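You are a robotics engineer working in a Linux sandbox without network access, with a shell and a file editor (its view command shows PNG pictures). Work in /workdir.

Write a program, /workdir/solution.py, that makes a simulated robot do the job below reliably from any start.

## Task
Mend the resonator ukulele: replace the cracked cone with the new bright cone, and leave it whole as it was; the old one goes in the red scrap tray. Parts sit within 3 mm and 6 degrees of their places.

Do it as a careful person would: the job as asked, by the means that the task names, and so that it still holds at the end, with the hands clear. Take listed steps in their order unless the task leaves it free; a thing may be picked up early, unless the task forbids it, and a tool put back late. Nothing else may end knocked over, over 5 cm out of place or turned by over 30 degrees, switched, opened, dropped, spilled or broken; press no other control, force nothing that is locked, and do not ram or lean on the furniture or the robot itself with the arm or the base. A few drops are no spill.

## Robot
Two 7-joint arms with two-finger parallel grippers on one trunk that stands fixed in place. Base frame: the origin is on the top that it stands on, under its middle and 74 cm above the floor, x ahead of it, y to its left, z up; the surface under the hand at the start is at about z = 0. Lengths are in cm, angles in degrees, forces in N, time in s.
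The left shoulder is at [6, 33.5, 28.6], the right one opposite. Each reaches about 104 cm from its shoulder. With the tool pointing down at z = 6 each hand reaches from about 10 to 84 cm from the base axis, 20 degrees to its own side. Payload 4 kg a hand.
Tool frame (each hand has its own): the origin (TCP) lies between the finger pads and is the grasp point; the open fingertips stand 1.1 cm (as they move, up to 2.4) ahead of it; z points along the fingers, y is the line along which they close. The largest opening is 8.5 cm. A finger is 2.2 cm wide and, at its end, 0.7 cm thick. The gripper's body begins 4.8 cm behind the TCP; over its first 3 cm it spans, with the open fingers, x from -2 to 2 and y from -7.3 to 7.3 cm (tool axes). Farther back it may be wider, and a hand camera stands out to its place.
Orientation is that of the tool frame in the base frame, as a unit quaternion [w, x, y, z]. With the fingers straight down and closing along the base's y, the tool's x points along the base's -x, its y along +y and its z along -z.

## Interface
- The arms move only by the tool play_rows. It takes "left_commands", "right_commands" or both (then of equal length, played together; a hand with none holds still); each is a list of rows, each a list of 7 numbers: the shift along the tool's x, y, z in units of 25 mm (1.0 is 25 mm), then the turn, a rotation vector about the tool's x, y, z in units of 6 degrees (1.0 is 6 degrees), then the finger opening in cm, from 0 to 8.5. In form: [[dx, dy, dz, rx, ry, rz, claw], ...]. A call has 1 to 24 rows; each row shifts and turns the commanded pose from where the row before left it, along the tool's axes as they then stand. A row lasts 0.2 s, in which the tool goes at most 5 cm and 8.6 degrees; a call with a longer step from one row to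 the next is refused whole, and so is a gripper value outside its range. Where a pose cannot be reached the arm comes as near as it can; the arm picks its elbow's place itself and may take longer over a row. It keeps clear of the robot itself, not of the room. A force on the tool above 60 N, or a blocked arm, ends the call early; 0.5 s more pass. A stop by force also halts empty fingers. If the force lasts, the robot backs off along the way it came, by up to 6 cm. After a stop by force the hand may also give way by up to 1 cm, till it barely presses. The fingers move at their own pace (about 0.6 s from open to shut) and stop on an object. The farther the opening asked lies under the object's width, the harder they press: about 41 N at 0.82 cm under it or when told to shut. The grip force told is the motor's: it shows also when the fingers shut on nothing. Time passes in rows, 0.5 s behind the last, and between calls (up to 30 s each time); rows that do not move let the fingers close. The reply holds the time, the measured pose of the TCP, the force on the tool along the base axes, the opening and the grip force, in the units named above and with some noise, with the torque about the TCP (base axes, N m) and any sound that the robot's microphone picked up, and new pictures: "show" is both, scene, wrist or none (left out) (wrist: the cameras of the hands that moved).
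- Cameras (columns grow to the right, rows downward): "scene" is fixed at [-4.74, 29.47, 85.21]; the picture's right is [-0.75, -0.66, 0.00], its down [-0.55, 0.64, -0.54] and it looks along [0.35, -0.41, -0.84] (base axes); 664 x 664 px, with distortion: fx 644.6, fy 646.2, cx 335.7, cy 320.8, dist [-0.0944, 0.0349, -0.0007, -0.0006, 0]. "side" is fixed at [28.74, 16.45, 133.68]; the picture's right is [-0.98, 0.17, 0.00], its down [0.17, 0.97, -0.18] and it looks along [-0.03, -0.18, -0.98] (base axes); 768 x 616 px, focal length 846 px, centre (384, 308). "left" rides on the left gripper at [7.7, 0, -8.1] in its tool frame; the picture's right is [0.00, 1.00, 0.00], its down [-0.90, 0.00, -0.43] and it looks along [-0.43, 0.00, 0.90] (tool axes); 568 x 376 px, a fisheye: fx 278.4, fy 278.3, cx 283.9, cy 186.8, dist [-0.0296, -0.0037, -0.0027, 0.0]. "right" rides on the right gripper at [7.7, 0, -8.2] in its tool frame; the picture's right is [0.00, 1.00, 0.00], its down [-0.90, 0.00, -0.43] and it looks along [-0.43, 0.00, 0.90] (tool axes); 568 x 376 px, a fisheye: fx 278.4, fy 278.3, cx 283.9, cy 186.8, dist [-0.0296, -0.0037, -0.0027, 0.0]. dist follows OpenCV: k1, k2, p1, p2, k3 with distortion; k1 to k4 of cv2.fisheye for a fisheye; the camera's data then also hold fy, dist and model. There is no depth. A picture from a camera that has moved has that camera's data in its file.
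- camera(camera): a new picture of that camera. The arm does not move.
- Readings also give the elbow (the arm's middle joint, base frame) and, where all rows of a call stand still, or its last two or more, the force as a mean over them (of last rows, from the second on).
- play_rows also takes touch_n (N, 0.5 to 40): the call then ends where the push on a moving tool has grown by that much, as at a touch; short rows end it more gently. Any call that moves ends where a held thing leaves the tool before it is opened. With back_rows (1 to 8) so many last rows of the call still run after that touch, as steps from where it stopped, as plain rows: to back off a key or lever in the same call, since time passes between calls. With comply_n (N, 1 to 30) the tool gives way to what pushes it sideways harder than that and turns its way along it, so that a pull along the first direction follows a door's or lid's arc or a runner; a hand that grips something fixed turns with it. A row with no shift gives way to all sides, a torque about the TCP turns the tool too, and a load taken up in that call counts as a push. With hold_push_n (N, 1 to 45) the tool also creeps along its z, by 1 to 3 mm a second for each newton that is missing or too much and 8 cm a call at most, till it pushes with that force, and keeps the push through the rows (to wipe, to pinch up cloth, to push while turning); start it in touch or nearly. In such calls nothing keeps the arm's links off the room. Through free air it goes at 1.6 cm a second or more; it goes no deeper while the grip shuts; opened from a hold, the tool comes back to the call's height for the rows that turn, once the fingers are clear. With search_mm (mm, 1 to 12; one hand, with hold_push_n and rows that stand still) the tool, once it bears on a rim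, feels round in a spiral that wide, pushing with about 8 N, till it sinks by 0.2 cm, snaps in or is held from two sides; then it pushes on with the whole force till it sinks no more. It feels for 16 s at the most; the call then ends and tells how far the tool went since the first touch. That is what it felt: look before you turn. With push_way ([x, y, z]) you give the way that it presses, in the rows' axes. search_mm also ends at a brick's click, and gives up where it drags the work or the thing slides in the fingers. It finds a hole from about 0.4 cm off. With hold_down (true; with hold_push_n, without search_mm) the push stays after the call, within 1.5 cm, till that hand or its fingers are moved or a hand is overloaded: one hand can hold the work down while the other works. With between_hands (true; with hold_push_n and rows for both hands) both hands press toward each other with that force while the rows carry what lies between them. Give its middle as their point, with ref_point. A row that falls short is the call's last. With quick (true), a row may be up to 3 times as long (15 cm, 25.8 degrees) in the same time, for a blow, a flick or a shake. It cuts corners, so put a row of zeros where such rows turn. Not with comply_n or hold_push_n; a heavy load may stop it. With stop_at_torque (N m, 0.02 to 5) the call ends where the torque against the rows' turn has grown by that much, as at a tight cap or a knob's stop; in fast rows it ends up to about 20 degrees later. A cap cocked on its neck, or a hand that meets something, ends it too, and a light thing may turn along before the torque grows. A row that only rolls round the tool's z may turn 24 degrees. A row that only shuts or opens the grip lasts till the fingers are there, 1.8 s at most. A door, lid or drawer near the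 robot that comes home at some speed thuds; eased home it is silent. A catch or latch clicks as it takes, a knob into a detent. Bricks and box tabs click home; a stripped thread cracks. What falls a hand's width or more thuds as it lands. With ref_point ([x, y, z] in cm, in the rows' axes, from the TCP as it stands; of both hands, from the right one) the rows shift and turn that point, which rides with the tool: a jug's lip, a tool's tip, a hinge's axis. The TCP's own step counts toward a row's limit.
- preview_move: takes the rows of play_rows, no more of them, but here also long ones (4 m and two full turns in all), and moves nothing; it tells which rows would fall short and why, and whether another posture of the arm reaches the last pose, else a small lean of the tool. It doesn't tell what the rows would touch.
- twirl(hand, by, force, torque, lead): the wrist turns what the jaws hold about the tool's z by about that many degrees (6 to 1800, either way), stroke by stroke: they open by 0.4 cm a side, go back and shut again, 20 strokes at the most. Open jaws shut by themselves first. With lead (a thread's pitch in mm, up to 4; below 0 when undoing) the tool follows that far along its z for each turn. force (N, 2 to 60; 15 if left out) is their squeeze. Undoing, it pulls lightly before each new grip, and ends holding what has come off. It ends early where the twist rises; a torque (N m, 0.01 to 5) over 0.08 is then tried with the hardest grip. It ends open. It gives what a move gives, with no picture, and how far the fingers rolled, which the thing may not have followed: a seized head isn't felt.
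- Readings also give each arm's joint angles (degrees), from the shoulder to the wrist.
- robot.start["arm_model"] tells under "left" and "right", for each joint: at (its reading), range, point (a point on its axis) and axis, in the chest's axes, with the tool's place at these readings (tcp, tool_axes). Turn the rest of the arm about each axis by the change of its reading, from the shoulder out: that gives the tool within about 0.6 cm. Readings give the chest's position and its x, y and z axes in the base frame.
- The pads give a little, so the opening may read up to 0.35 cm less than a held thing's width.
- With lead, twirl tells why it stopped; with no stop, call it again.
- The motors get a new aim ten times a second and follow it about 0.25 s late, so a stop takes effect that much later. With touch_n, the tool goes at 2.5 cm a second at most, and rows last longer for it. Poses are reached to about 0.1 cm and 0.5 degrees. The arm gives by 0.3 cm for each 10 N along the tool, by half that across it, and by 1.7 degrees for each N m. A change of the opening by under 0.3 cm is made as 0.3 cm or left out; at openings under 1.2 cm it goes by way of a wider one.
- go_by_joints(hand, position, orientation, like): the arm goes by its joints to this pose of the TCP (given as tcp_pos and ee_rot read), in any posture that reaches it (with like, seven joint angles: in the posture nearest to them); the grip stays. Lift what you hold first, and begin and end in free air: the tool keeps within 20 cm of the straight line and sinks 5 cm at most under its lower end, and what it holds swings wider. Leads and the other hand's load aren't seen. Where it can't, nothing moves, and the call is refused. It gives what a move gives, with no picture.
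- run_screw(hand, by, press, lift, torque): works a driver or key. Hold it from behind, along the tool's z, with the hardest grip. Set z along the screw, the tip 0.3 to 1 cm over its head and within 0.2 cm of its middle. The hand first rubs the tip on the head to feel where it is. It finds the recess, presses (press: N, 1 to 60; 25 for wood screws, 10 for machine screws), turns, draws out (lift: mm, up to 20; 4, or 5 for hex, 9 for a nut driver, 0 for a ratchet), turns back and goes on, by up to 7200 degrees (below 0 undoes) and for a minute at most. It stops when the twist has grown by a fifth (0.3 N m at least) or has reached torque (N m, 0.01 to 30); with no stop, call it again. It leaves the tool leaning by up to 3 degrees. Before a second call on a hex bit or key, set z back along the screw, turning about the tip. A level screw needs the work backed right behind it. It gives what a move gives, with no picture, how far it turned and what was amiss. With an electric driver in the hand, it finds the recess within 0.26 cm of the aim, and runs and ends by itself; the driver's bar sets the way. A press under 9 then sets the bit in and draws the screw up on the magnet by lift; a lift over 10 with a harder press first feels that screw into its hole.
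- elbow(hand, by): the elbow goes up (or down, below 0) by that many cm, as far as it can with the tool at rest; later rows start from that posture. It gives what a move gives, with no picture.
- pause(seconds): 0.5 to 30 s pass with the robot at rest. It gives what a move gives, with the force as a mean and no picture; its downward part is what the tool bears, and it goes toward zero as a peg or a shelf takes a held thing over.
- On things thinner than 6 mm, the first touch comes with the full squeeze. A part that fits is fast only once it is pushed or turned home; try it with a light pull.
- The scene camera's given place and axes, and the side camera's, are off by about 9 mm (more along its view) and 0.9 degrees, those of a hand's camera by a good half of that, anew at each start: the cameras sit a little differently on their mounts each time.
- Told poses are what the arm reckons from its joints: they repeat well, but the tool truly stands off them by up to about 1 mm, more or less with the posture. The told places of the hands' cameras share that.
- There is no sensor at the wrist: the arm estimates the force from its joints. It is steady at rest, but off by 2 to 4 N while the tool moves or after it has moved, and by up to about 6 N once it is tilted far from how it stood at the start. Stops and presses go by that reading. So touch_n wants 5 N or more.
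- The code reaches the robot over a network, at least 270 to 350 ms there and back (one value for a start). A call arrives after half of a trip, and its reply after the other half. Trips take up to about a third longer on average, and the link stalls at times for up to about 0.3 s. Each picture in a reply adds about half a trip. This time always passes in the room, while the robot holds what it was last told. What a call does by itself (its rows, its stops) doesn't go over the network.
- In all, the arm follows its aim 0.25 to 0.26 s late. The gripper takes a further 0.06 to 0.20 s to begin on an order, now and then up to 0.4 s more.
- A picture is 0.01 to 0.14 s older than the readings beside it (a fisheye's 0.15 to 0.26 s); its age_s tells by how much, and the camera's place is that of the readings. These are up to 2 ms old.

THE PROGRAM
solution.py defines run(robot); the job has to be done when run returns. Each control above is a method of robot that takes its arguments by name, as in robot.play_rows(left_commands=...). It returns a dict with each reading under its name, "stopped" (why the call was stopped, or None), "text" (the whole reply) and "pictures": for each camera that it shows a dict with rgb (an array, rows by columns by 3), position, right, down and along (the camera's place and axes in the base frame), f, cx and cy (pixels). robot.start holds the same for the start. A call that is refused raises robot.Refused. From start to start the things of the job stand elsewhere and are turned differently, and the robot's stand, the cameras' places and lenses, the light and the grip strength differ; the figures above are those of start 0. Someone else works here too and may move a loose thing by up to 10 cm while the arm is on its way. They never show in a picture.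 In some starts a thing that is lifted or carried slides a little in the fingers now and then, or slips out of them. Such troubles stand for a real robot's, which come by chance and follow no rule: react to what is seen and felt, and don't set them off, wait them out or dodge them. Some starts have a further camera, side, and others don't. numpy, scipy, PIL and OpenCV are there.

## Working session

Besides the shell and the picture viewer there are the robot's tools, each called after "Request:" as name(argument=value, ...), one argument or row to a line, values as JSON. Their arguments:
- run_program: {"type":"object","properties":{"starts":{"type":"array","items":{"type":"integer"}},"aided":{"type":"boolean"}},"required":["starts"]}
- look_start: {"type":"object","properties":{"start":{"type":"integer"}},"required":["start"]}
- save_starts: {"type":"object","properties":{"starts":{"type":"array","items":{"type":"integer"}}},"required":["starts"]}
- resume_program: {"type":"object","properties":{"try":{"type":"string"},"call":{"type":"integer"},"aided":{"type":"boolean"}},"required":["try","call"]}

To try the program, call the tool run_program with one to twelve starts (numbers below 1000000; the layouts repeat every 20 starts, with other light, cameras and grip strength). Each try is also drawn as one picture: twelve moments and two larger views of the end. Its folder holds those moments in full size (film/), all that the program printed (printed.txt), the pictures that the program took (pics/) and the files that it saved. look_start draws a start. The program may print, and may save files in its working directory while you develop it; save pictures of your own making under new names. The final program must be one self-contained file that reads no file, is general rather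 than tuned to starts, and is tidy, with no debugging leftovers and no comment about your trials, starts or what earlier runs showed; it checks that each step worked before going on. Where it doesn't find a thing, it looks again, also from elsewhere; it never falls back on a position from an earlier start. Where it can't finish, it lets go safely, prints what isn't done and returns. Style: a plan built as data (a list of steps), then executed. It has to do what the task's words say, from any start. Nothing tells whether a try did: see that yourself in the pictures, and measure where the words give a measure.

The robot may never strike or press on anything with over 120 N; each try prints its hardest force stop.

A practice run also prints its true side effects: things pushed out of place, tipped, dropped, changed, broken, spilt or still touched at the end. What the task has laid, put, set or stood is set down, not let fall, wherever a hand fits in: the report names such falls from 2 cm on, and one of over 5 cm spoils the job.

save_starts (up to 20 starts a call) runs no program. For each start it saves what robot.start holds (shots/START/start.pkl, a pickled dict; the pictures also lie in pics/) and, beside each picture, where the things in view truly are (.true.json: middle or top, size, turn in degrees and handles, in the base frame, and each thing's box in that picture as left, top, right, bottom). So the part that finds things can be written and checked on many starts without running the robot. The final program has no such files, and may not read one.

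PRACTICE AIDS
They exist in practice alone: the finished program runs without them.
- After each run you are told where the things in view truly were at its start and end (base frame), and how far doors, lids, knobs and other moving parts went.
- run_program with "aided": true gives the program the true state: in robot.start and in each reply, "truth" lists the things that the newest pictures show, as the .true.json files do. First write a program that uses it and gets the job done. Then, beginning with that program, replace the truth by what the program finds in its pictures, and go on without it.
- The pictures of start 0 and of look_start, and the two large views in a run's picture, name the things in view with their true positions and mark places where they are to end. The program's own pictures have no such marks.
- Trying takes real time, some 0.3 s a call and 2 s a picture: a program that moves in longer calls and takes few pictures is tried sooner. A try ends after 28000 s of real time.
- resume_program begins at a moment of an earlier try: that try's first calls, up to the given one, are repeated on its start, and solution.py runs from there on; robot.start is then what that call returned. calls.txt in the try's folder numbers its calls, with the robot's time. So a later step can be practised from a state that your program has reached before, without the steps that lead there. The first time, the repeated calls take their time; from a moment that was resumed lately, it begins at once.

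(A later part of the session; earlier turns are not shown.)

```bash
cd /workdir && ls -la . dev tmp runs | head -120 && cat dev/p1_head.py
```

```text
.:
total 52
drwxr-xr-x  8 agent agent  4096 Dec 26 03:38 .
drwxr-xr-x 22 root  root   4096 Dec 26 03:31 ..
drwxr-xr-x  2 agent agent  4096 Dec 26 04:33 dev
drwxr-xr-x  2 agent agent  4096 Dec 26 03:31 pics
drwxr-xr-x 34 agent agent  4096 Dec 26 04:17 runs
drwxr-xr-x 22 agent agent  4096 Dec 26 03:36 shots
-rw-r--r--  1 agent agent 18638 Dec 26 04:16 solution.py
drwxr-xr-x  3 agent agent  4096 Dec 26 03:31 start0
drwxr-xr-x  2 agent agent  4096 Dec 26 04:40 tmp

dev:
total 100
drwxr-xr-x 2 agent agent  4096 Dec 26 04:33 .
drwxr-xr-x 8 agent agent  4096 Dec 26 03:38 ..
-rw-r--r-- 1 agent agent  2398 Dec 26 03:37 base.py
-rw-r--r-- 1 agent agent  2210 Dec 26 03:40 cam.py
-rw-r--r-- 1 agent agent  1049 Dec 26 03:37 e1.py
-rw-r--r-- 1 agent agent  2438 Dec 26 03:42 e2.py
-rw-r--r-- 1 agent agent  1454 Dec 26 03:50 e3.py
-rw-r--r-- 1 agent agent  4718 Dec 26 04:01 e4.py
-rw-r--r-- 1 agent agent  1364 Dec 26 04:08 e5.py
-rw-r--r-- 1 agent agent  5588 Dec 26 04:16 e6.py
-rw-r--r-- 1 agent agent   908 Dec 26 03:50 kin.py
-rw-r--r-- 1 agent agent   858 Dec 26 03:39 mont.py
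-rw-r--r-- 1 agent agent  2938 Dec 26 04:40 off.py
-rw-r--r-- 1 agent agent  3030 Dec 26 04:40 p1_head.py
-rw-r--r-- 1 agent agent 10147 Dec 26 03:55 p2_arm.py
-rw-r--r-- 1 agent agent  6563 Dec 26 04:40 p2_things.py
-rw-r--r-- 1 agent agent 14827 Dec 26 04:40 p3_view.py

runs:
total 136
drwxr-xr-x 34 agent agent 4096 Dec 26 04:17 .
drwxr-xr-x  8 agent agent 4096 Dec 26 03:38 ..
drwxr-xr-x  4 agent agent 4096 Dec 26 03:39 002_start0
drwxr-xr-x  4 agent agent 4096 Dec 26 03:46 003_start0
drwxr-xr-x  4 agent agent 4096 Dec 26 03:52 004_start0
drwxr-xr-x  4 agent agent 4096 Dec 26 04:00 005_start1
drwxr-xr-x  4 agent agent 4096 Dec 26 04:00 005_start10
drwxr-xr-x  4 agent agent 4096 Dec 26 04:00 005_start13
drwxr-xr-x  4 agent agent 4096 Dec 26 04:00 005_start6
drwxr-xr-x  4 agent agent 4096 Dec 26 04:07 006_start11
drwxr-xr-x  4 agent agent 4096 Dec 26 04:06 006_start12
drwxr-xr-x  4 agent agent 4096 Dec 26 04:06 006_start14
drwxr-xr-x  4 agent agent 4096 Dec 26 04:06 006_start15
drwxr-xr-x  4 agent agent 4096 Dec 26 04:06 006_start16
drwxr-xr-x  4 agent agent 4096 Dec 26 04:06 006_start2
drwxr-xr-x  4 agent agent 4096 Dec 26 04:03 006_start3
drwxr-xr-x  4 agent agent 4096 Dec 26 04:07 006_start4
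drwxr-xr-x  4 agent agent 4096 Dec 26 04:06 006_start5
drwxr-xr-x  4 agent agent 4096 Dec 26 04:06 006_start7
drwxr-xr-x  4 agent agent 4096 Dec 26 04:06 006_start8
drwxr-xr-x  4 agent agent 4096 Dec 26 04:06 006_start9
drwxr-xr-x  4 agent agent 4096 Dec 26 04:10 007_start0
drwxr-xr-x  4 agent agent 4096 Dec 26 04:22 008_start12
drwxr-xr-x  4 agent agent 4096 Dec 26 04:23 008_start16
drwxr-xr-x  4 agent agent 4096 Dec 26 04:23 008_start21
drwxr-xr-x  4 agent agent 4096 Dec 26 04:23 008_start24
drwxr-xr-x  4 agent agent 4096 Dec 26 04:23 008_start27
drwxr-xr-x  4 agent agent 4096 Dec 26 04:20 008_start3
drwxr-xr-x  4 agent agent 4096 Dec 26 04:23 008_start30
drwxr-xr-x  4 agent agent 4096 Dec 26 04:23 008_start33
drwxr-xr-x  4 agent agent 4096 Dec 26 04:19 008_start35
drwxr-xr-x  4 agent agent 4096 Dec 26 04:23 008_start37
drwxr-xr-x  4 agent agent 4096 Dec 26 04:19 008_start39
drwxr-xr-x  4 agent agent 4096 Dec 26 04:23 008_start8

tmp:
total 26236
drwxr-xr-x 2 agent agent    4096 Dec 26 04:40 .
drwxr-xr-x 8 agent agent    4096 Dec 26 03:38 ..
-rw-r--r-- 1 agent agent 2103834 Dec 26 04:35 a.png
-rw-r--r-- 1 agent agent 3416852 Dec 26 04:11 b.png
-rw-r--r-- 1 agent agent     823 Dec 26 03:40 ba.py
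-rw-r--r-- 1 agent agent    2834 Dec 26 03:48 geo.py
-rw-r--r-- 1 agent agent    2098 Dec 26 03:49 geo2.py
-rw-r--r-- 1 agent agent 4176583 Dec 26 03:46 m0.png
-rw-r--r-- 1 agent agent 3918028 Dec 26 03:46 m1.png
-rw-r--r-- 1 agent agent 2897675 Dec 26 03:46 m2.png
-rw-r--r-- 1 agent agent    2459 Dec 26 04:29 mounts.pkl
-rw-r--r-- 1 agent agent    4789 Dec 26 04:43 o0.txt
-rw-r--r-- 1 agent agent    4916 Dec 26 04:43 o1.txt
-rw-r--r-- 1 agent agent 2780259 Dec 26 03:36 scene0.png
-rw-r--r-- 1 agent agent 2785267 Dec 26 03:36 scene1.png
-rw-r--r-- 1 agent agent 2271124 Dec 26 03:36 side0.png
-rw-r--r-- 1 agent agent 2409344 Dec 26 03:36 side1.png
-rw-r--r-- 1 agent agent     631 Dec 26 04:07 slips.py
-rw-r--r-- 1 agent agent    1974 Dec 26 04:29 t1.py
-rw-r--r-- 1 agent agent    2679 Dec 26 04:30 t2.py
-rw-r--r-- 1 agent agent     827 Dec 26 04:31 t3.py
-rw-r--r-- 1 agent agent    1226 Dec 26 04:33 t4.py
-rw-r--r-- 1 agent agent    3902 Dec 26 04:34 t5.py
-rw-r--r-- 1 agent agent    2775 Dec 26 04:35 t5b.py
-rw-r--r-- 1 agent agent    1481 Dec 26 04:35 t6.py
-rw-r--r-- 1 agent agent    1981 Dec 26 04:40 t7.py
-rw-r--r-- 1 agent agent    1148 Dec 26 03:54 tr.py
-rw-r--r-- 1 agent agent     416 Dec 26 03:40 x.npy
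-rw-r--r-- 1 agent agent     416 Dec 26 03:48 xl.npy
"""Replace the cracked cone of a resonator ukulele with the bright one.

The cover plate and the bridge biscuit are lifted off and set aside, the cracked cone goes into
the red tray, and the bright cone, the biscuit and the plate are stacked back into the well.
Lengths are in cm and angles in degrees, in the robot's base frame unless said otherwise.
"""
from collections import namedtuple
from dataclasses import dataclass, replace
from functools import cached_property

import cv2
import numpy as np
from scipy import ndimage
from scipy.spatial.transform import Rotation

UP = np.array([0.0, 0.0, 1.0])
HANDS = ("left", "right")


class Trouble(Exception):
    """A step did not work out; the message tells why."""


class Dropped(Trouble):
    """The held part has left the fingers."""


# ------------------------------------------------------------------------------------ poses

def turn(axis, degrees):
    return Rotation.from_euler(axis, degrees, degrees=True).as_matrix()


def unit(v):
    return v / (np.linalg.norm(v, axis=-1, keepdims=True) + 1e-12)


def wrap(degrees, period=360.0):
    return (degrees + period / 2) % period - period / 2


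def tilt_onto(axis):
    """The smallest rotation that takes the vertical to this axis."""
    about = np.cross(UP, axis)
    return Rotation.from_rotvec(unit(about) * np.arctan2(np.linalg.norm(about), axis[2])).as_matrix()


class Pose:
    """A position and a rotation matrix."""

    def __init__(self, p, R=np.eye(3)):
        self.p, self.R = np.array(p, float), np.array(R, float)

    def __mul__(self, other):
        return Pose(self(other.p), self.R @ other.R)

    def __call__(self, points):
        return np.asarray(points) @ self.R.T + self.p

    def inverse(self):
        return Pose(-self.p @ self.R, self.R.T)

    def shifted(self, by):
        return Pose(self.p + by, self.R)

    def at_height(self, z):
        return Pose([*self.p[:2], z], self.R)

    def nudged(self, x):
        """Shifted by x[:3] and turned by the rotation vector x[3:6], both along its own axes."""
        return self * Pose(x[:3], Rotation.from_rotvec(x[3:6]).as_matrix())

    def spun(self, degrees):
        return Pose(self.p, self.R @ turn("z", degrees))

    def gap(self, other):
        """Distance and angle to another pose."""
        angle = Rotation.from_matrix(self.R.T @ other.R).magnitude()
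        return np.linalg.norm(self.p - other.p), np.degrees(angle)

    @property
    def tilt(self):
        return np.degrees(np.arccos(np.clip(self.R[2, 2], -1, 1)))

    @property
    def yaw(self):
        level = tilt_onto(self.R[:, 2]).T @ self.R
        return np.degrees(np.arctan2(level[1, 0], level[0, 0]))


def level(x, y, z, yaw=0.0):
    return Pose([x, y, z], turn("z", yaw))


def hand_down(p, yaw=0.0, lean=0.0):
    """The tool pointing down; at yaw 0 the jaws close along y and the camera stands toward -x."""
    return Pose(p, turn("z", yaw) @ turn("y", 180 + lean))


def hand_yaw(tool):
    return Pose(tool.p, tool.R @ turn("y", 180)).yaw
```

```bash
cd /workdir && cat dev/p2_things.py dev/p3_view.py
```

```text
# ----------------------------------------------------------------------------------- things
# Each thing has its origin under its middle, at its foot. The ukulele's lies under the well, with
# y along the neck; the strap of the cover and the saddle of the biscuit run along x.

BODY_TOP = 5.9
WELL_RADIUS = 7.72

# Colours against the cover's metal: ln(R/G), ln(G/B), leeway of these, least and most brightness.
COLOURS = {
    "metal": (-0.02, -0.04, 0.15, 0.33, 9.0),
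    "tarnish": (0.21, 0.24, 0.15, 0.10, 0.60),
    "red": (0.86, 0.05, 0.24, 0.15, 9.0),
    "wood": (0.42, 0.17, 0.22, 0.15, 9.0),
    "black": (0.02, -0.02, 0.14, 0.0, 0.34),
    "yellow": (0.18, 0.34, 0.17, 0.30, 9.0),
}


def circle(radius, z=0.0, count=24, arc=(0, 360)):
    angles = np.radians(np.linspace(*arc, count, endpoint=False) + (arc[1] - arc[0]) / count / 2)
    return np.c_[radius * np.cos(angles), radius * np.sin(angles), np.full(count, z)]


def oblong(half_x, half_y, z=0.0):
    return np.array([(half_x, half_y, z), (-half_x, half_y, z), (-half_x, -half_y, z), (half_x, -half_y, z)])


def wall(points, normals, foot, top, tone):
    """The upper and lower edges of an upright wall.

    A row holds a point, the normals of the two faces that meet there, and whether the inner side
    looks brighter (1), darker (-1) or either (0). An edge shows where just one face is in sight.
    """
    ones = np.ones((len(points), 1))
    return np.vstack([np.c_[points[:, :2], z * ones, normals, face * UP * ones, tone * ones]
                      for z, face in ((top, 1), (foot, -1))])


def drum(radius, foot, top, tone=0, count=72):
    return wall(circle(radius, 0, count), circle(1, 0, count), foot, top, tone)


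def side(a, b, foot, top, tone=0, count=8):
    """A straight wall from a to b, with the thing to its left."""
    points = np.linspace(a, b, 2 * count + 1)[1::2]
    return wall(points, np.tile(unit(np.array([b[1] - a[1], a[0] - b[0], 0.0])), (count, 1)), foot, top, tone)


def block(half_x, half_y, foot, top, tone=0, counts=(10, 10)):
    corners = oblong(half_x, half_y)
    return np.vstack([side(corners[k - 1], corners[k], foot, top, tone, counts[k % 2]) for k in range(4)])


@dataclass(frozen=True, eq=False)
class Thing:
    name: str
    radius: float
    patches: list                       # (colour, points, weight); a weight below 0 means any other colour
    outlines: list                      # groups of edges, each of which has to be seen
    highest: float = 0                  # its foot lies no higher than this
    steepest: float = 0                 # and it tilts no more than this
    period: float = 0                   # it looks the same after this turn; 0 if it is round
    dots: np.ndarray = None
    width: float = 0                    # between the fingers
    opening: float = 0                  # of the jaws, before and after
    grip: float = 0                     # height of the TCP over its foot
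    carry: float = 0                    # height of its foot that clears the ukulele


def cone(name, colour, tone):
    return Thing(
        name, 7.55,
        [(colour, np.vstack([circle(7.0, 0.3), circle(4.5, 1.3, 12)]), 1.0), (colour, circle(8.1), -1.0),
         (colour, np.vstack([circle(1.6, 3.0, 8), circle(2.3, 2.1, 8)]), 0.4)],
        [drum(7.56, 0.0, 0.03, tone, 90), np.vstack([drum(1.9, 3.03, 3.03, 0, 20), drum(1.28, 2.95, 2.95, 0, 14)])],
        highest=8, steepest=45, width=3.81, opening=6.0, grip=4.45, carry=8.6)


CRACKED = cone("cracked cone", "tarnish", 0)
BRIGHT = cone("bright cone", "metal", 1)
HOLES = [(4.0, 0), (4.7, -5), (4.7, 5), (5.4, -9), (5.4, 0), (5.4, 9), (6.1, -4), (6.1, 4), (6.8, 0)]
COVER = Thing(
    "cover plate", 8.6,
    [("metal", np.vstack([circle(8.0, 0.8), circle(3.4, 1.7, 8)]), 1.0), ("metal", circle(9.2, 0.6), -0.8),
     ("metal", np.linspace((-2.4, 0, 3.9), (2.4, 0, 3.9), 7), 0.2)],
    [drum(8.6, 0.67, 0.7, 1), drum(2.86, 1.82, 1.82, -1, 24),
     np.vstack([side((-2.5, -0.9), (2.5, -0.9), 3.6, 3.8, 0, 14), side((2.5, 0.9), (-2.5, 0.9), 3.6, 3.8, 0, 14)])],
    highest=9, steepest=45, period=180,
    dots=np.array([turn("z", 22.5 + 45 * k + a) @ (r, 0, 2.485 - 0.223 * r) for k in range(8) for r, a in HOLES]),
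    width=1.8, opening=4.0, grip=4.5, carry=9.9)
BISCUIT = Thing(
    "biscuit", 2.2,
    [("black", np.vstack([circle(1.6, 1.2, 6, (30, 150)), circle(1.6, 1.2, 6, (210, 330))]), 1.0),
     ("black", circle(3.0, 0.8, 16), -0.5), ("yellow", np.linspace((-1.6, 0, 2.0), (1.6, 0, 2.0), 7), 0.8)],
    [drum(2.2, 0.41, 1.18, -1, 48), block(1.9, 0.205, 1.35, 2.1, 1, (3, 12))],
    highest=8, steepest=35, period=180, width=0.41, opening=3.0, grip=3.8, carry=7.9)
# The biscuit lying on its saddle, described with its peg upward.
UPTURNED = Thing(
    "biscuit", 2.2,
    [("black", np.vstack([circle(1.7, 1.8, 16), circle(0.6, 2.2, 4)]), 1.0), ("black", circle(3.0, 1.4, 16), -1.0)],
    [drum(2.2, 1.02, 1.79, -1, 48), drum(1.15, 2.15, 2.15, 0, 16)],
    highest=7, steepest=50, width=4.4, opening=6.4, grip=2.9, carry=8.5)
TRAY = Thing(
    "red tray", 9.25,
    [("red", block(8.4, 8.4, 1.2, 1.2, counts=(4, 4))[:, :3], 1.0),
     ("red", block(10.4, 10.4, 1.2, 1.2, counts=(4, 4))[:, :3], -1.0)],
    [block(9.28, 9.28, 0.25, 1.85, counts=(20, 20))], period=90)
UKULELE = Thing(
    "ukulele", 10.3,
    [("wood", circle(9.5, 6, 20, (115, 425)), 1.0), ("wood", circle(7.0, 6), -0.7),
     ("wood", oblong(5.5, 1.8, 6) + (0, 12.8, 0), 0.3), ("wood", oblong(1.2, 2.0, 6.4) + (0, 13.5, 0), -0.3)],
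    [drum(WELL_RADIUS, 5.82, 5.82, -1, 90),
     np.vstack([side((2.34, 10.5), (1.78, 38), 6.4, 6.4, 0, 20), side((-1.78, 38), (-2.34, 10.5), 6.4, 6.4, 0, 20)]
               + [side(*[(3.64 * k + 0.46 * way, 11.4), (4.15 * k + 0.46 * way, 14.6)][::way], 5.95, 5.95, -1, 6)
                  for k in (-1, 1) for way in (-1, 1)])],
    period=360)
# With its cover on, the well's rim is hidden.
WHOLE_UKULELE = replace(UKULELE, outlines=[drum(8.6, 6.07, 6.1, 1), UKULELE.outlines[1]])

# Height of each part's foot when it sits in the ukulele, and how far it sinks into its seat.
SEATS = {CRACKED: (3.4, 2.6), BRIGHT: (3.4, 2.6), BISCUIT: (6.1, 0.4), COVER: (5.4, 0.6)}


def off_neck(local):
    """Distance outside the neck's outline, for points in the ukulele's frame."""
    return np.hypot(local[..., 0], local[..., 1] - np.clip(local[..., 1], 15.0, 46.0)) - 2.8


def off_ukulele(local):
    x, y = local[..., 0], local[..., 1]
    return np.minimum.reduce([np.hypot(x, y) - UKULELE.radius, np.hypot(x, y - 12.0) - 7.0, off_neck(local)])


# --------------------------------------------------------------------------------- pictures

def fingertip(opening):
    """How far the fingertips stand ahead of the TCP."""
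    return 2.4 - 1.3 * (opening / 8.5) ** 2.5


def finger_hulls(opening):
    """Corner points of the convex pieces that make up the gripper, in the tool frame."""
    inner, tip = opening / 2, fingertip(opening)
    pad = [(x, y, z) for x in (-1.1, 1.1) for y, z in
           ((inner, tip), (inner + 0.7, tip), (inner + 1.5, tip - 3.8), (inner, tip - 3.8))]
    link = [(x, y, z) for x in (-1.9, 1.9) for y, z in
            ((inner + 0.3, tip - 3.4), (inner + 2.6, tip - 3.6), (6.2 + inner / 4, -6.3), (0.0, -7.0))]
    return [np.array(hull) * (1, side, 1) for hull in (pad, link) for side in (-1, 1)]


def ramp(value, low, high):
    return np.clip((value - low) / (high - low), 0.0, 1.0)


class View:
    """A picture from the fisheye camera of a hand."""

    def __init__(self, picture, arm, ukulele=None):
        self.arm, self.tool, self.opening, self.ukulele = arm, arm.tool, arm.width, ukulele
        axes = np.transpose([picture["right"], picture["down"], picture["along"]])
        self.told = Pose(picture["position"], Rotation.from_matrix(axes).as_matrix())
        self.focal = np.array([picture["f"], picture["fy"]])
        self.middle = np.array([picture["cx"], picture["cy"]])
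        self.lens = np.r_[picture["dist"][::-1], 1.0]
        self.raw = cv2.GaussianBlur(picture["rgb"].astype(np.float32), (0, 0), 0.7)
        if arm.white is None:
            arm.white = np.percentile(self.raw.reshape(-1, 3), 97, axis=0)
        self.rgb = self.raw / arm.white.astype(np.float32)
        self.clear, self.likeness = self.clear_pixels(), {}

    @property
    def camera(self):
        return self.told.nudged(self.arm.mount)

    def project(self, points, camera=None):
        q = (camera or self.camera).inverse()(points)
        side = np.hypot(q[..., 0], q[..., 1]) + 1e-9
        angle = np.minimum(np.arctan2(side, q[..., 2]), 1.5)
        return q[..., :2] * (angle * np.polyval(self.lens, angle ** 2) / side)[..., None] * self.focal + self.middle

    def at_height(self, pixels, z):
        """The points at this height that the pixels look at."""
        flat = (pixels - self.middle) / self.focal
        angle = bent = np.linalg.norm(flat, axis=-1, keepdims=True)
        for _ in range(6):
            angle = bent / np.polyval(self.lens, angle ** 2)
        camera = self.camera
        ray = np.concatenate([unit(flat) * np.sin(angle), np.cos(angle)], -1) @ camera.R.T
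        return camera.p + ray * ((z - camera.p[2]) / np.minimum(ray[..., 2], -0.05))[..., None]

    def clear_pixels(self):
        """The part of the picture that lies inside the lens's circle and beside the fingers."""
        clear = np.zeros(self.rgb.shape[:2], np.uint8)
        cv2.circle(clear, tuple(int(v) for v in self.middle), int(1.03 * self.focal[0]), 1, -1)
        for hull in finger_hulls(self.opening):
            cv2.fillConvexPoly(clear, cv2.convexHull(self.project(self.tool(hull)).astype(np.int32)), 0)
        return cv2.erode(clear, np.ones((7, 7), np.uint8), borderValue=0)

    @staticmethod
    def read(image, pixels):
        flat = pixels.reshape(-1, pixels.shape[-2], 2).astype(np.float32)
        return cv2.remap(image, flat, None, cv2.INTER_LINEAR).reshape(pixels.shape[:-1] + image.shape[2:])

    def shows(self, points, pixels):
        """Which of the points are in the picture, behind neither the fingers nor the ukulele's top."""
        shown = self.read(self.clear, pixels) > 0
        if self.ukulele is not None:
            eye = self.camera.p
            crossing = eye + (points - eye) * ((eye[2] - BODY_TOP) / (eye[2] - points[..., 2:]))
            local = self.ukulele.inverse()(crossing)
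            solid = (off_ukulele(local) < 0.2) & (np.hypot(local[..., 0], local[..., 1]) > WELL_RADIUS - 0.2)
            shown &= ~(solid & (points[..., 2] < BODY_TOP - 0.7))
        return shown

    @cached_property
    def spots(self):
        """Centres of the small dark spots on bright ground."""
        grey = self.rgb.mean(2)
        ground = cv2.morphologyEx(grey, cv2.MORPH_CLOSE, cv2.getStructuringElement(cv2.MORPH_ELLIPSE, (15, 15)))
        depth = (1 - grey / (ground + 0.03)) * (ground > 0.35)
        floor = np.maximum(0.5 * cv2.dilate(depth, np.ones((7, 7), np.uint8)), 0.17)
        count, labels, stats, _ = cv2.connectedComponentsWithStats((depth > floor).astype(np.uint8), connectivity=4)
        small = [k for k in range(1, count) if stats[k, 4] >= 3 and stats[k, 2:4].max() <= 14]
        centres = ndimage.center_of_mass(np.maximum(depth - 0.8 * floor, 0), labels, small)
        return np.array(centres + [(-99, -99)])[:, ::-1]

    def like(self, colour):
        """How well each pixel fits a colour, from 0 to 1."""
        if colour not in self.likeness:
            red, green, leeway, least, most = COLOURS[colour]
            off = np.linalg.norm(self.hues - np.float32([red, green]), axis=2) / leeway
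            light = self.rgb.max(2) + 1e-3
            fits = ramp(off, 1.25, 0.75) * ramp(light, 0.8 * least, 1.2 * least + 1e-3) * ramp(light, 1.2 * most, 0.8 * most)
            self.likeness[colour] = fits.astype(np.float32)
        return self.likeness[colour]

    @cached_property
    def hues(self):
        return -np.diff(np.log(cv2.GaussianBlur(self.rgb, (0, 0), 0.8) + 0.01), axis=2)


# ---------------------------------------------------------------------------------- finding

# Model points, the pixels where they were seen, the directions in which those are known, and
# how many were looked for.
Match = namedtuple("Match", "view points pixels normals sought")
# How far a thing may lie from a guess: shifts in cm and turns in radians, along its own axes.
LOOSE = np.array([2.0, 2.0, 1.0, 0.15, 0.15, 0.3])
FLAT = np.array([2.0, 2.0, 0.0, 0.0, 0.0, 0.3])


def match_edges(view, edges, pose, reach):
    """Look across each visible edge of the model for the picture's edge."""
    points, first, second = pose(edges[:, :3]), edges[:, 3:6] @ pose.R.T, edges[:, 6:9] @ pose.R.T
    sight, pixels = view.camera.p - points, view.project(points)
    seen = ((sight * first).sum(1) * (sight * second).sum(1) < 0) & view.shows(points, pixels)
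    edges, points, first, second, pixels = (a[seen] for a in (edges, points, first, second, pixels))
    if not seen.any():
        return Match(view, points, pixels, pixels, 0)
    along = unit(view.project(points + 0.01 * np.cross(first, second)) - pixels)
    normals = along[:, ::-1] * (1, -1)
    normals *= np.sign(((view.project(points + 0.01 * (first + second)) - pixels) * normals).sum(1))[:, None]
    steps = np.arange(-reach - 1.0, reach + 1.01, 0.5)
    across = pixels[:, None] + normals[:, None] * steps[:, None]
    profile = np.mean([view.read(view.rgb, across + t * along[:, None]) for t in (-1.5, 0, 1.5)], axis=0)
    jump, steps = profile[:, :-4] - profile[:, 4:], steps[2:-2]
    strength = np.linalg.norm(jump, axis=2) * (jump[..., :2].sum(2) * edges[:, 9:] >= 0)
    peaks = (strength[:, 1:-1] >= strength[:, :-2]) & (strength[:, 1:-1] > strength[:, 2:])
    peaks &= view.read(view.clear, across[:, 3:-3]) > 0
    rating = peaks * np.sqrt(strength[:, 1:-1]) * np.exp(-0.7 * (steps[1:-1] / reach) ** 2)
    rows, best = np.arange(len(edges)), rating.argmax(1) + 1
    before, peak, after = (strength[rows, best + k] for k in (-1, 0, 1))
    offset = steps[best] + 0.25 * (before - after) / np.minimum(before - 2 * peak + after, -1e-6)
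    found = (rating.max(1) > 0) & (peak > 0.025 + 0.04 * profile[rows, best + 2].mean(1))
    pixels = pixels + normals * offset[:, None]
    return Match(view, edges[found, :3], pixels[found], normals[found], len(edges))


def match_dots(view, dots, pose, reach):
    """Pair the model's dots with the picture's spots; each pair counts along both axes, and doubly."""
    points = pose(dots)
    pixels = view.project(points)
    seen = view.shows(points, pixels)
    distance = np.linalg.norm(pixels[:, None] - view.spots, axis=2)
    found = seen & (distance.min(1) < reach)
    return Match(view, dots[found].repeat(2, 0), view.spots[distance.argmin(1)[found]].repeat(2, 0),
                 np.tile(2 * np.eye(2), (found.sum(), 1)), 2 * seen.sum())


def misses(match, pose, camera=None):
    return ((match.view.project(pose(match.points), camera) - match.pixels) * match.normals).sum(1)


def hits(matches, pose):
    return sum((np.abs(misses(m, pose)) < np.linalg.norm(m.normals, axis=1)).sum() for m in matches)


def adjust(residuals, x, leeway, scatter):
    """Robust least squares; leeway tells how far each unknown is expected to lie from zero."""
    for _ in range(3):
        r = residuals(x)
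        J = np.transpose([(residuals(x + 1e-4 * e) - r) / 1e-4 for e in np.eye(len(x))])
        weights = (scatter / (scatter ** 2 + r ** 2)) ** 2
        x = x - np.linalg.solve(J.T * weights @ J + np.diag(leeway ** -2.0), J.T @ (weights * r) + x / leeway ** 2)
    return x


def fit(views, thing, guess, reach=8.0, leeway=None):
    """Draw the thing's edges and dots onto those in the pictures."""
    if leeway is None:
        leeway = LOOSE if thing.steepest else FLAT
    leeway, edges = leeway * (1, 1, 1, 1, 1, thing.period > 0) + 1e-5, np.vstack(thing.outlines)

    def matches(pose, reach, dots):
        return ([match_edges(view, edges, pose, reach) for view in views]
                + [match_dots(view, dots, pose, reach) for view in views if dots is not None])

    def settle(guess, reaches, dots=None):
        x = np.zeros(6)
        for reach in reaches:
            found = matches(guess.nudged(x), reach, dots)
            x = adjust(lambda x: np.concatenate([misses(m, guess.nudged(x)) for m in found]), x, leeway, 0.3 * reach)
        return guess.nudged(x)

    pose = settle(guess, np.geomspace(reach, 2.0, 5))
    if thing.period and leeway[5] > 0.1:
        pose = max((pose.spun(angle) for angle in sorted(np.arange(-21, 22, 1.5), key=abs)),
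                   key=lambda pose: sum(len(m.points) for m in matches(pose, 2.0, thing.dots)))
    return settle(pose, (4.0, 3.0, 2.0), thing.dots)


def colour_shares(views, thing, places, turns):
    """For each patch of the thing and each of many poses, the share that has the right colour."""
    shares = []
    for colour, patch, weight in thing.patches:
        points, right, count = places[:, None] + patch @ turns.transpose(0, 2, 1), 0.0, 0.0
        for view in views:
            pixels = view.project(points)
            shown, like = view.shows(points, pixels), view.read(view.like(colour), pixels)
            right += np.where(shown, like if weight > 0 else 1 - like, 0.15).sum(1)
            count += np.where(shown, 1.0, 0.3).sum(1)
        shares.append(right / count)
    return np.array(shares)


def shares(views, thing, pose):
    """For each outline and patch of the thing at this pose, the share that the pictures bear out."""
    groups = [[match_edges(view, edges, pose, 3.5) for view in views] for edges in thing.outlines]
    if thing.dots is not None:
        groups.append([match_dots(view, thing.dots, pose, 2.0) for view in views])
    return np.r_[[(hits(group, pose) + 1) / (sum(m.sought for m in group) + 3) for group in groups],
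                 colour_shares(views, thing, pose.p[None], pose.R[None])[:, 0]]


def propose(views, thing, near, within):
    """The poses where the colours fit best: random tries, each bettered in shrinking steps."""
    random, view, count = np.random.default_rng(0), views[-1], 4000
    colour, patch, _ = thing.patches[0]
    rows, columns = np.nonzero((view.like(colour) > 0.5) & (view.clear > 0))
    if not len(rows):
        return []
    picks, free = random.integers(len(rows), size=count), float(thing.steepest > 0)
    angles = np.c_[random.uniform(0, 360, count), thing.steepest * random.random(count) ** 2, random.uniform(0, 360, count)]
    turns = Rotation.from_euler("ZXZ", angles, degrees=True).as_matrix()
    offsets = np.einsum("nij,nj->ni", turns, patch[random.integers(len(patch), size=count)])
    places = view.at_height(np.c_[columns, rows][picks], thing.highest * random.random(count) ** 2 + offsets[:, 2]) - offsets
    weights = np.abs([weight for _, _, weight in thing.patches])

    def score(places, turns):
        tilt = np.arccos(np.clip(turns[:, 2, 2], -1, 1))
        sunk = np.maximum(0.8 * thing.radius * np.sin(tilt) - 1.0 - places[:, 2], 0)
        wrong = (tilt > np.radians(thing.steepest + 1)) | (places[:, 2] > thing.highest + 0.1)
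        wrong |= np.linalg.norm(places[:, :2] - near[:2], axis=1) > within
        return weights @ colour_shares(views, thing, places, turns) / weights.sum() - 0.05 * (tilt + sunk) - wrong

    def varied(order, alike, most):
        kept = []
        for k in order:
            if (np.linalg.norm(places[kept, :2] - places[k, :2], axis=1) < thing.radius).sum() < alike:
                kept.append(k)
        return kept[:most]

    kept = varied(np.argsort(-score(places, turns))[:600], 6, 30)
    places, turns, rows = places[kept], turns[kept], np.arange(len(kept))
    for size in np.geomspace(1, 0.12, 16):
        noise = size * random.normal(size=(len(kept), 24, 7)) * (random.random((len(kept), 24, 7)) < 0.5)
        noise[:, 0] = 0
        sight = unit(places - view.camera.p)[:, None]
        tried = places[:, None] + thing.radius * noise[..., :3] * (0.2, 0.2, 0.1 * free) + 2 * free * noise[..., 3:4] * sight
        spun = Rotation.from_rotvec((noise[..., 4:] * (0.2 * free, 0.2 * free, 0.6)).reshape(-1, 3)).as_matrix()
        spun = spun.reshape(len(kept), 24, 3, 3) @ turns[:, None]
        scores = score(tried.reshape(-1, 3), spun.reshape(-1, 3, 3)).reshape(len(kept), 24)
        places, turns = tried[rows, scores.argmax(1)], spun[rows, scores.argmax(1)]
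    best = scores.max(1)
    return [Pose(places[k], turns[k]) for k in varied(np.argsort(-best), 4, 10) if best[k] > 0.65]


def find(views, thing, guess, within=0.0):
    """The thing's pose at the guess, or else anywhere within that distance of it; None if unseen."""
    def merit(pose):
        seen = shares(views, thing, pose)
        return seen.mean() if seen.min() > 0.4 and seen[0] > 0.55 and pose.p[2] > -1 else 0.0

    tries = [fit(views, thing, guess)]
    if within and merit(tries[0]) < 0.75:
        tries += [fit(views, thing, pose, 10.0) for pose in propose(views, thing, guess.p, within)]
    if thing.dots is not None:
        tries += [pose.spun(angle) for pose in tries for angle in (45, 90, 135)]
    best = max(tries, key=merit)
    if merit(best) < 0.68:
        return None
    turned = wrap(guess.yaw - best.yaw)
    return best.spun(thing.period * np.round(turned / thing.period) if thing.period else turned)
```

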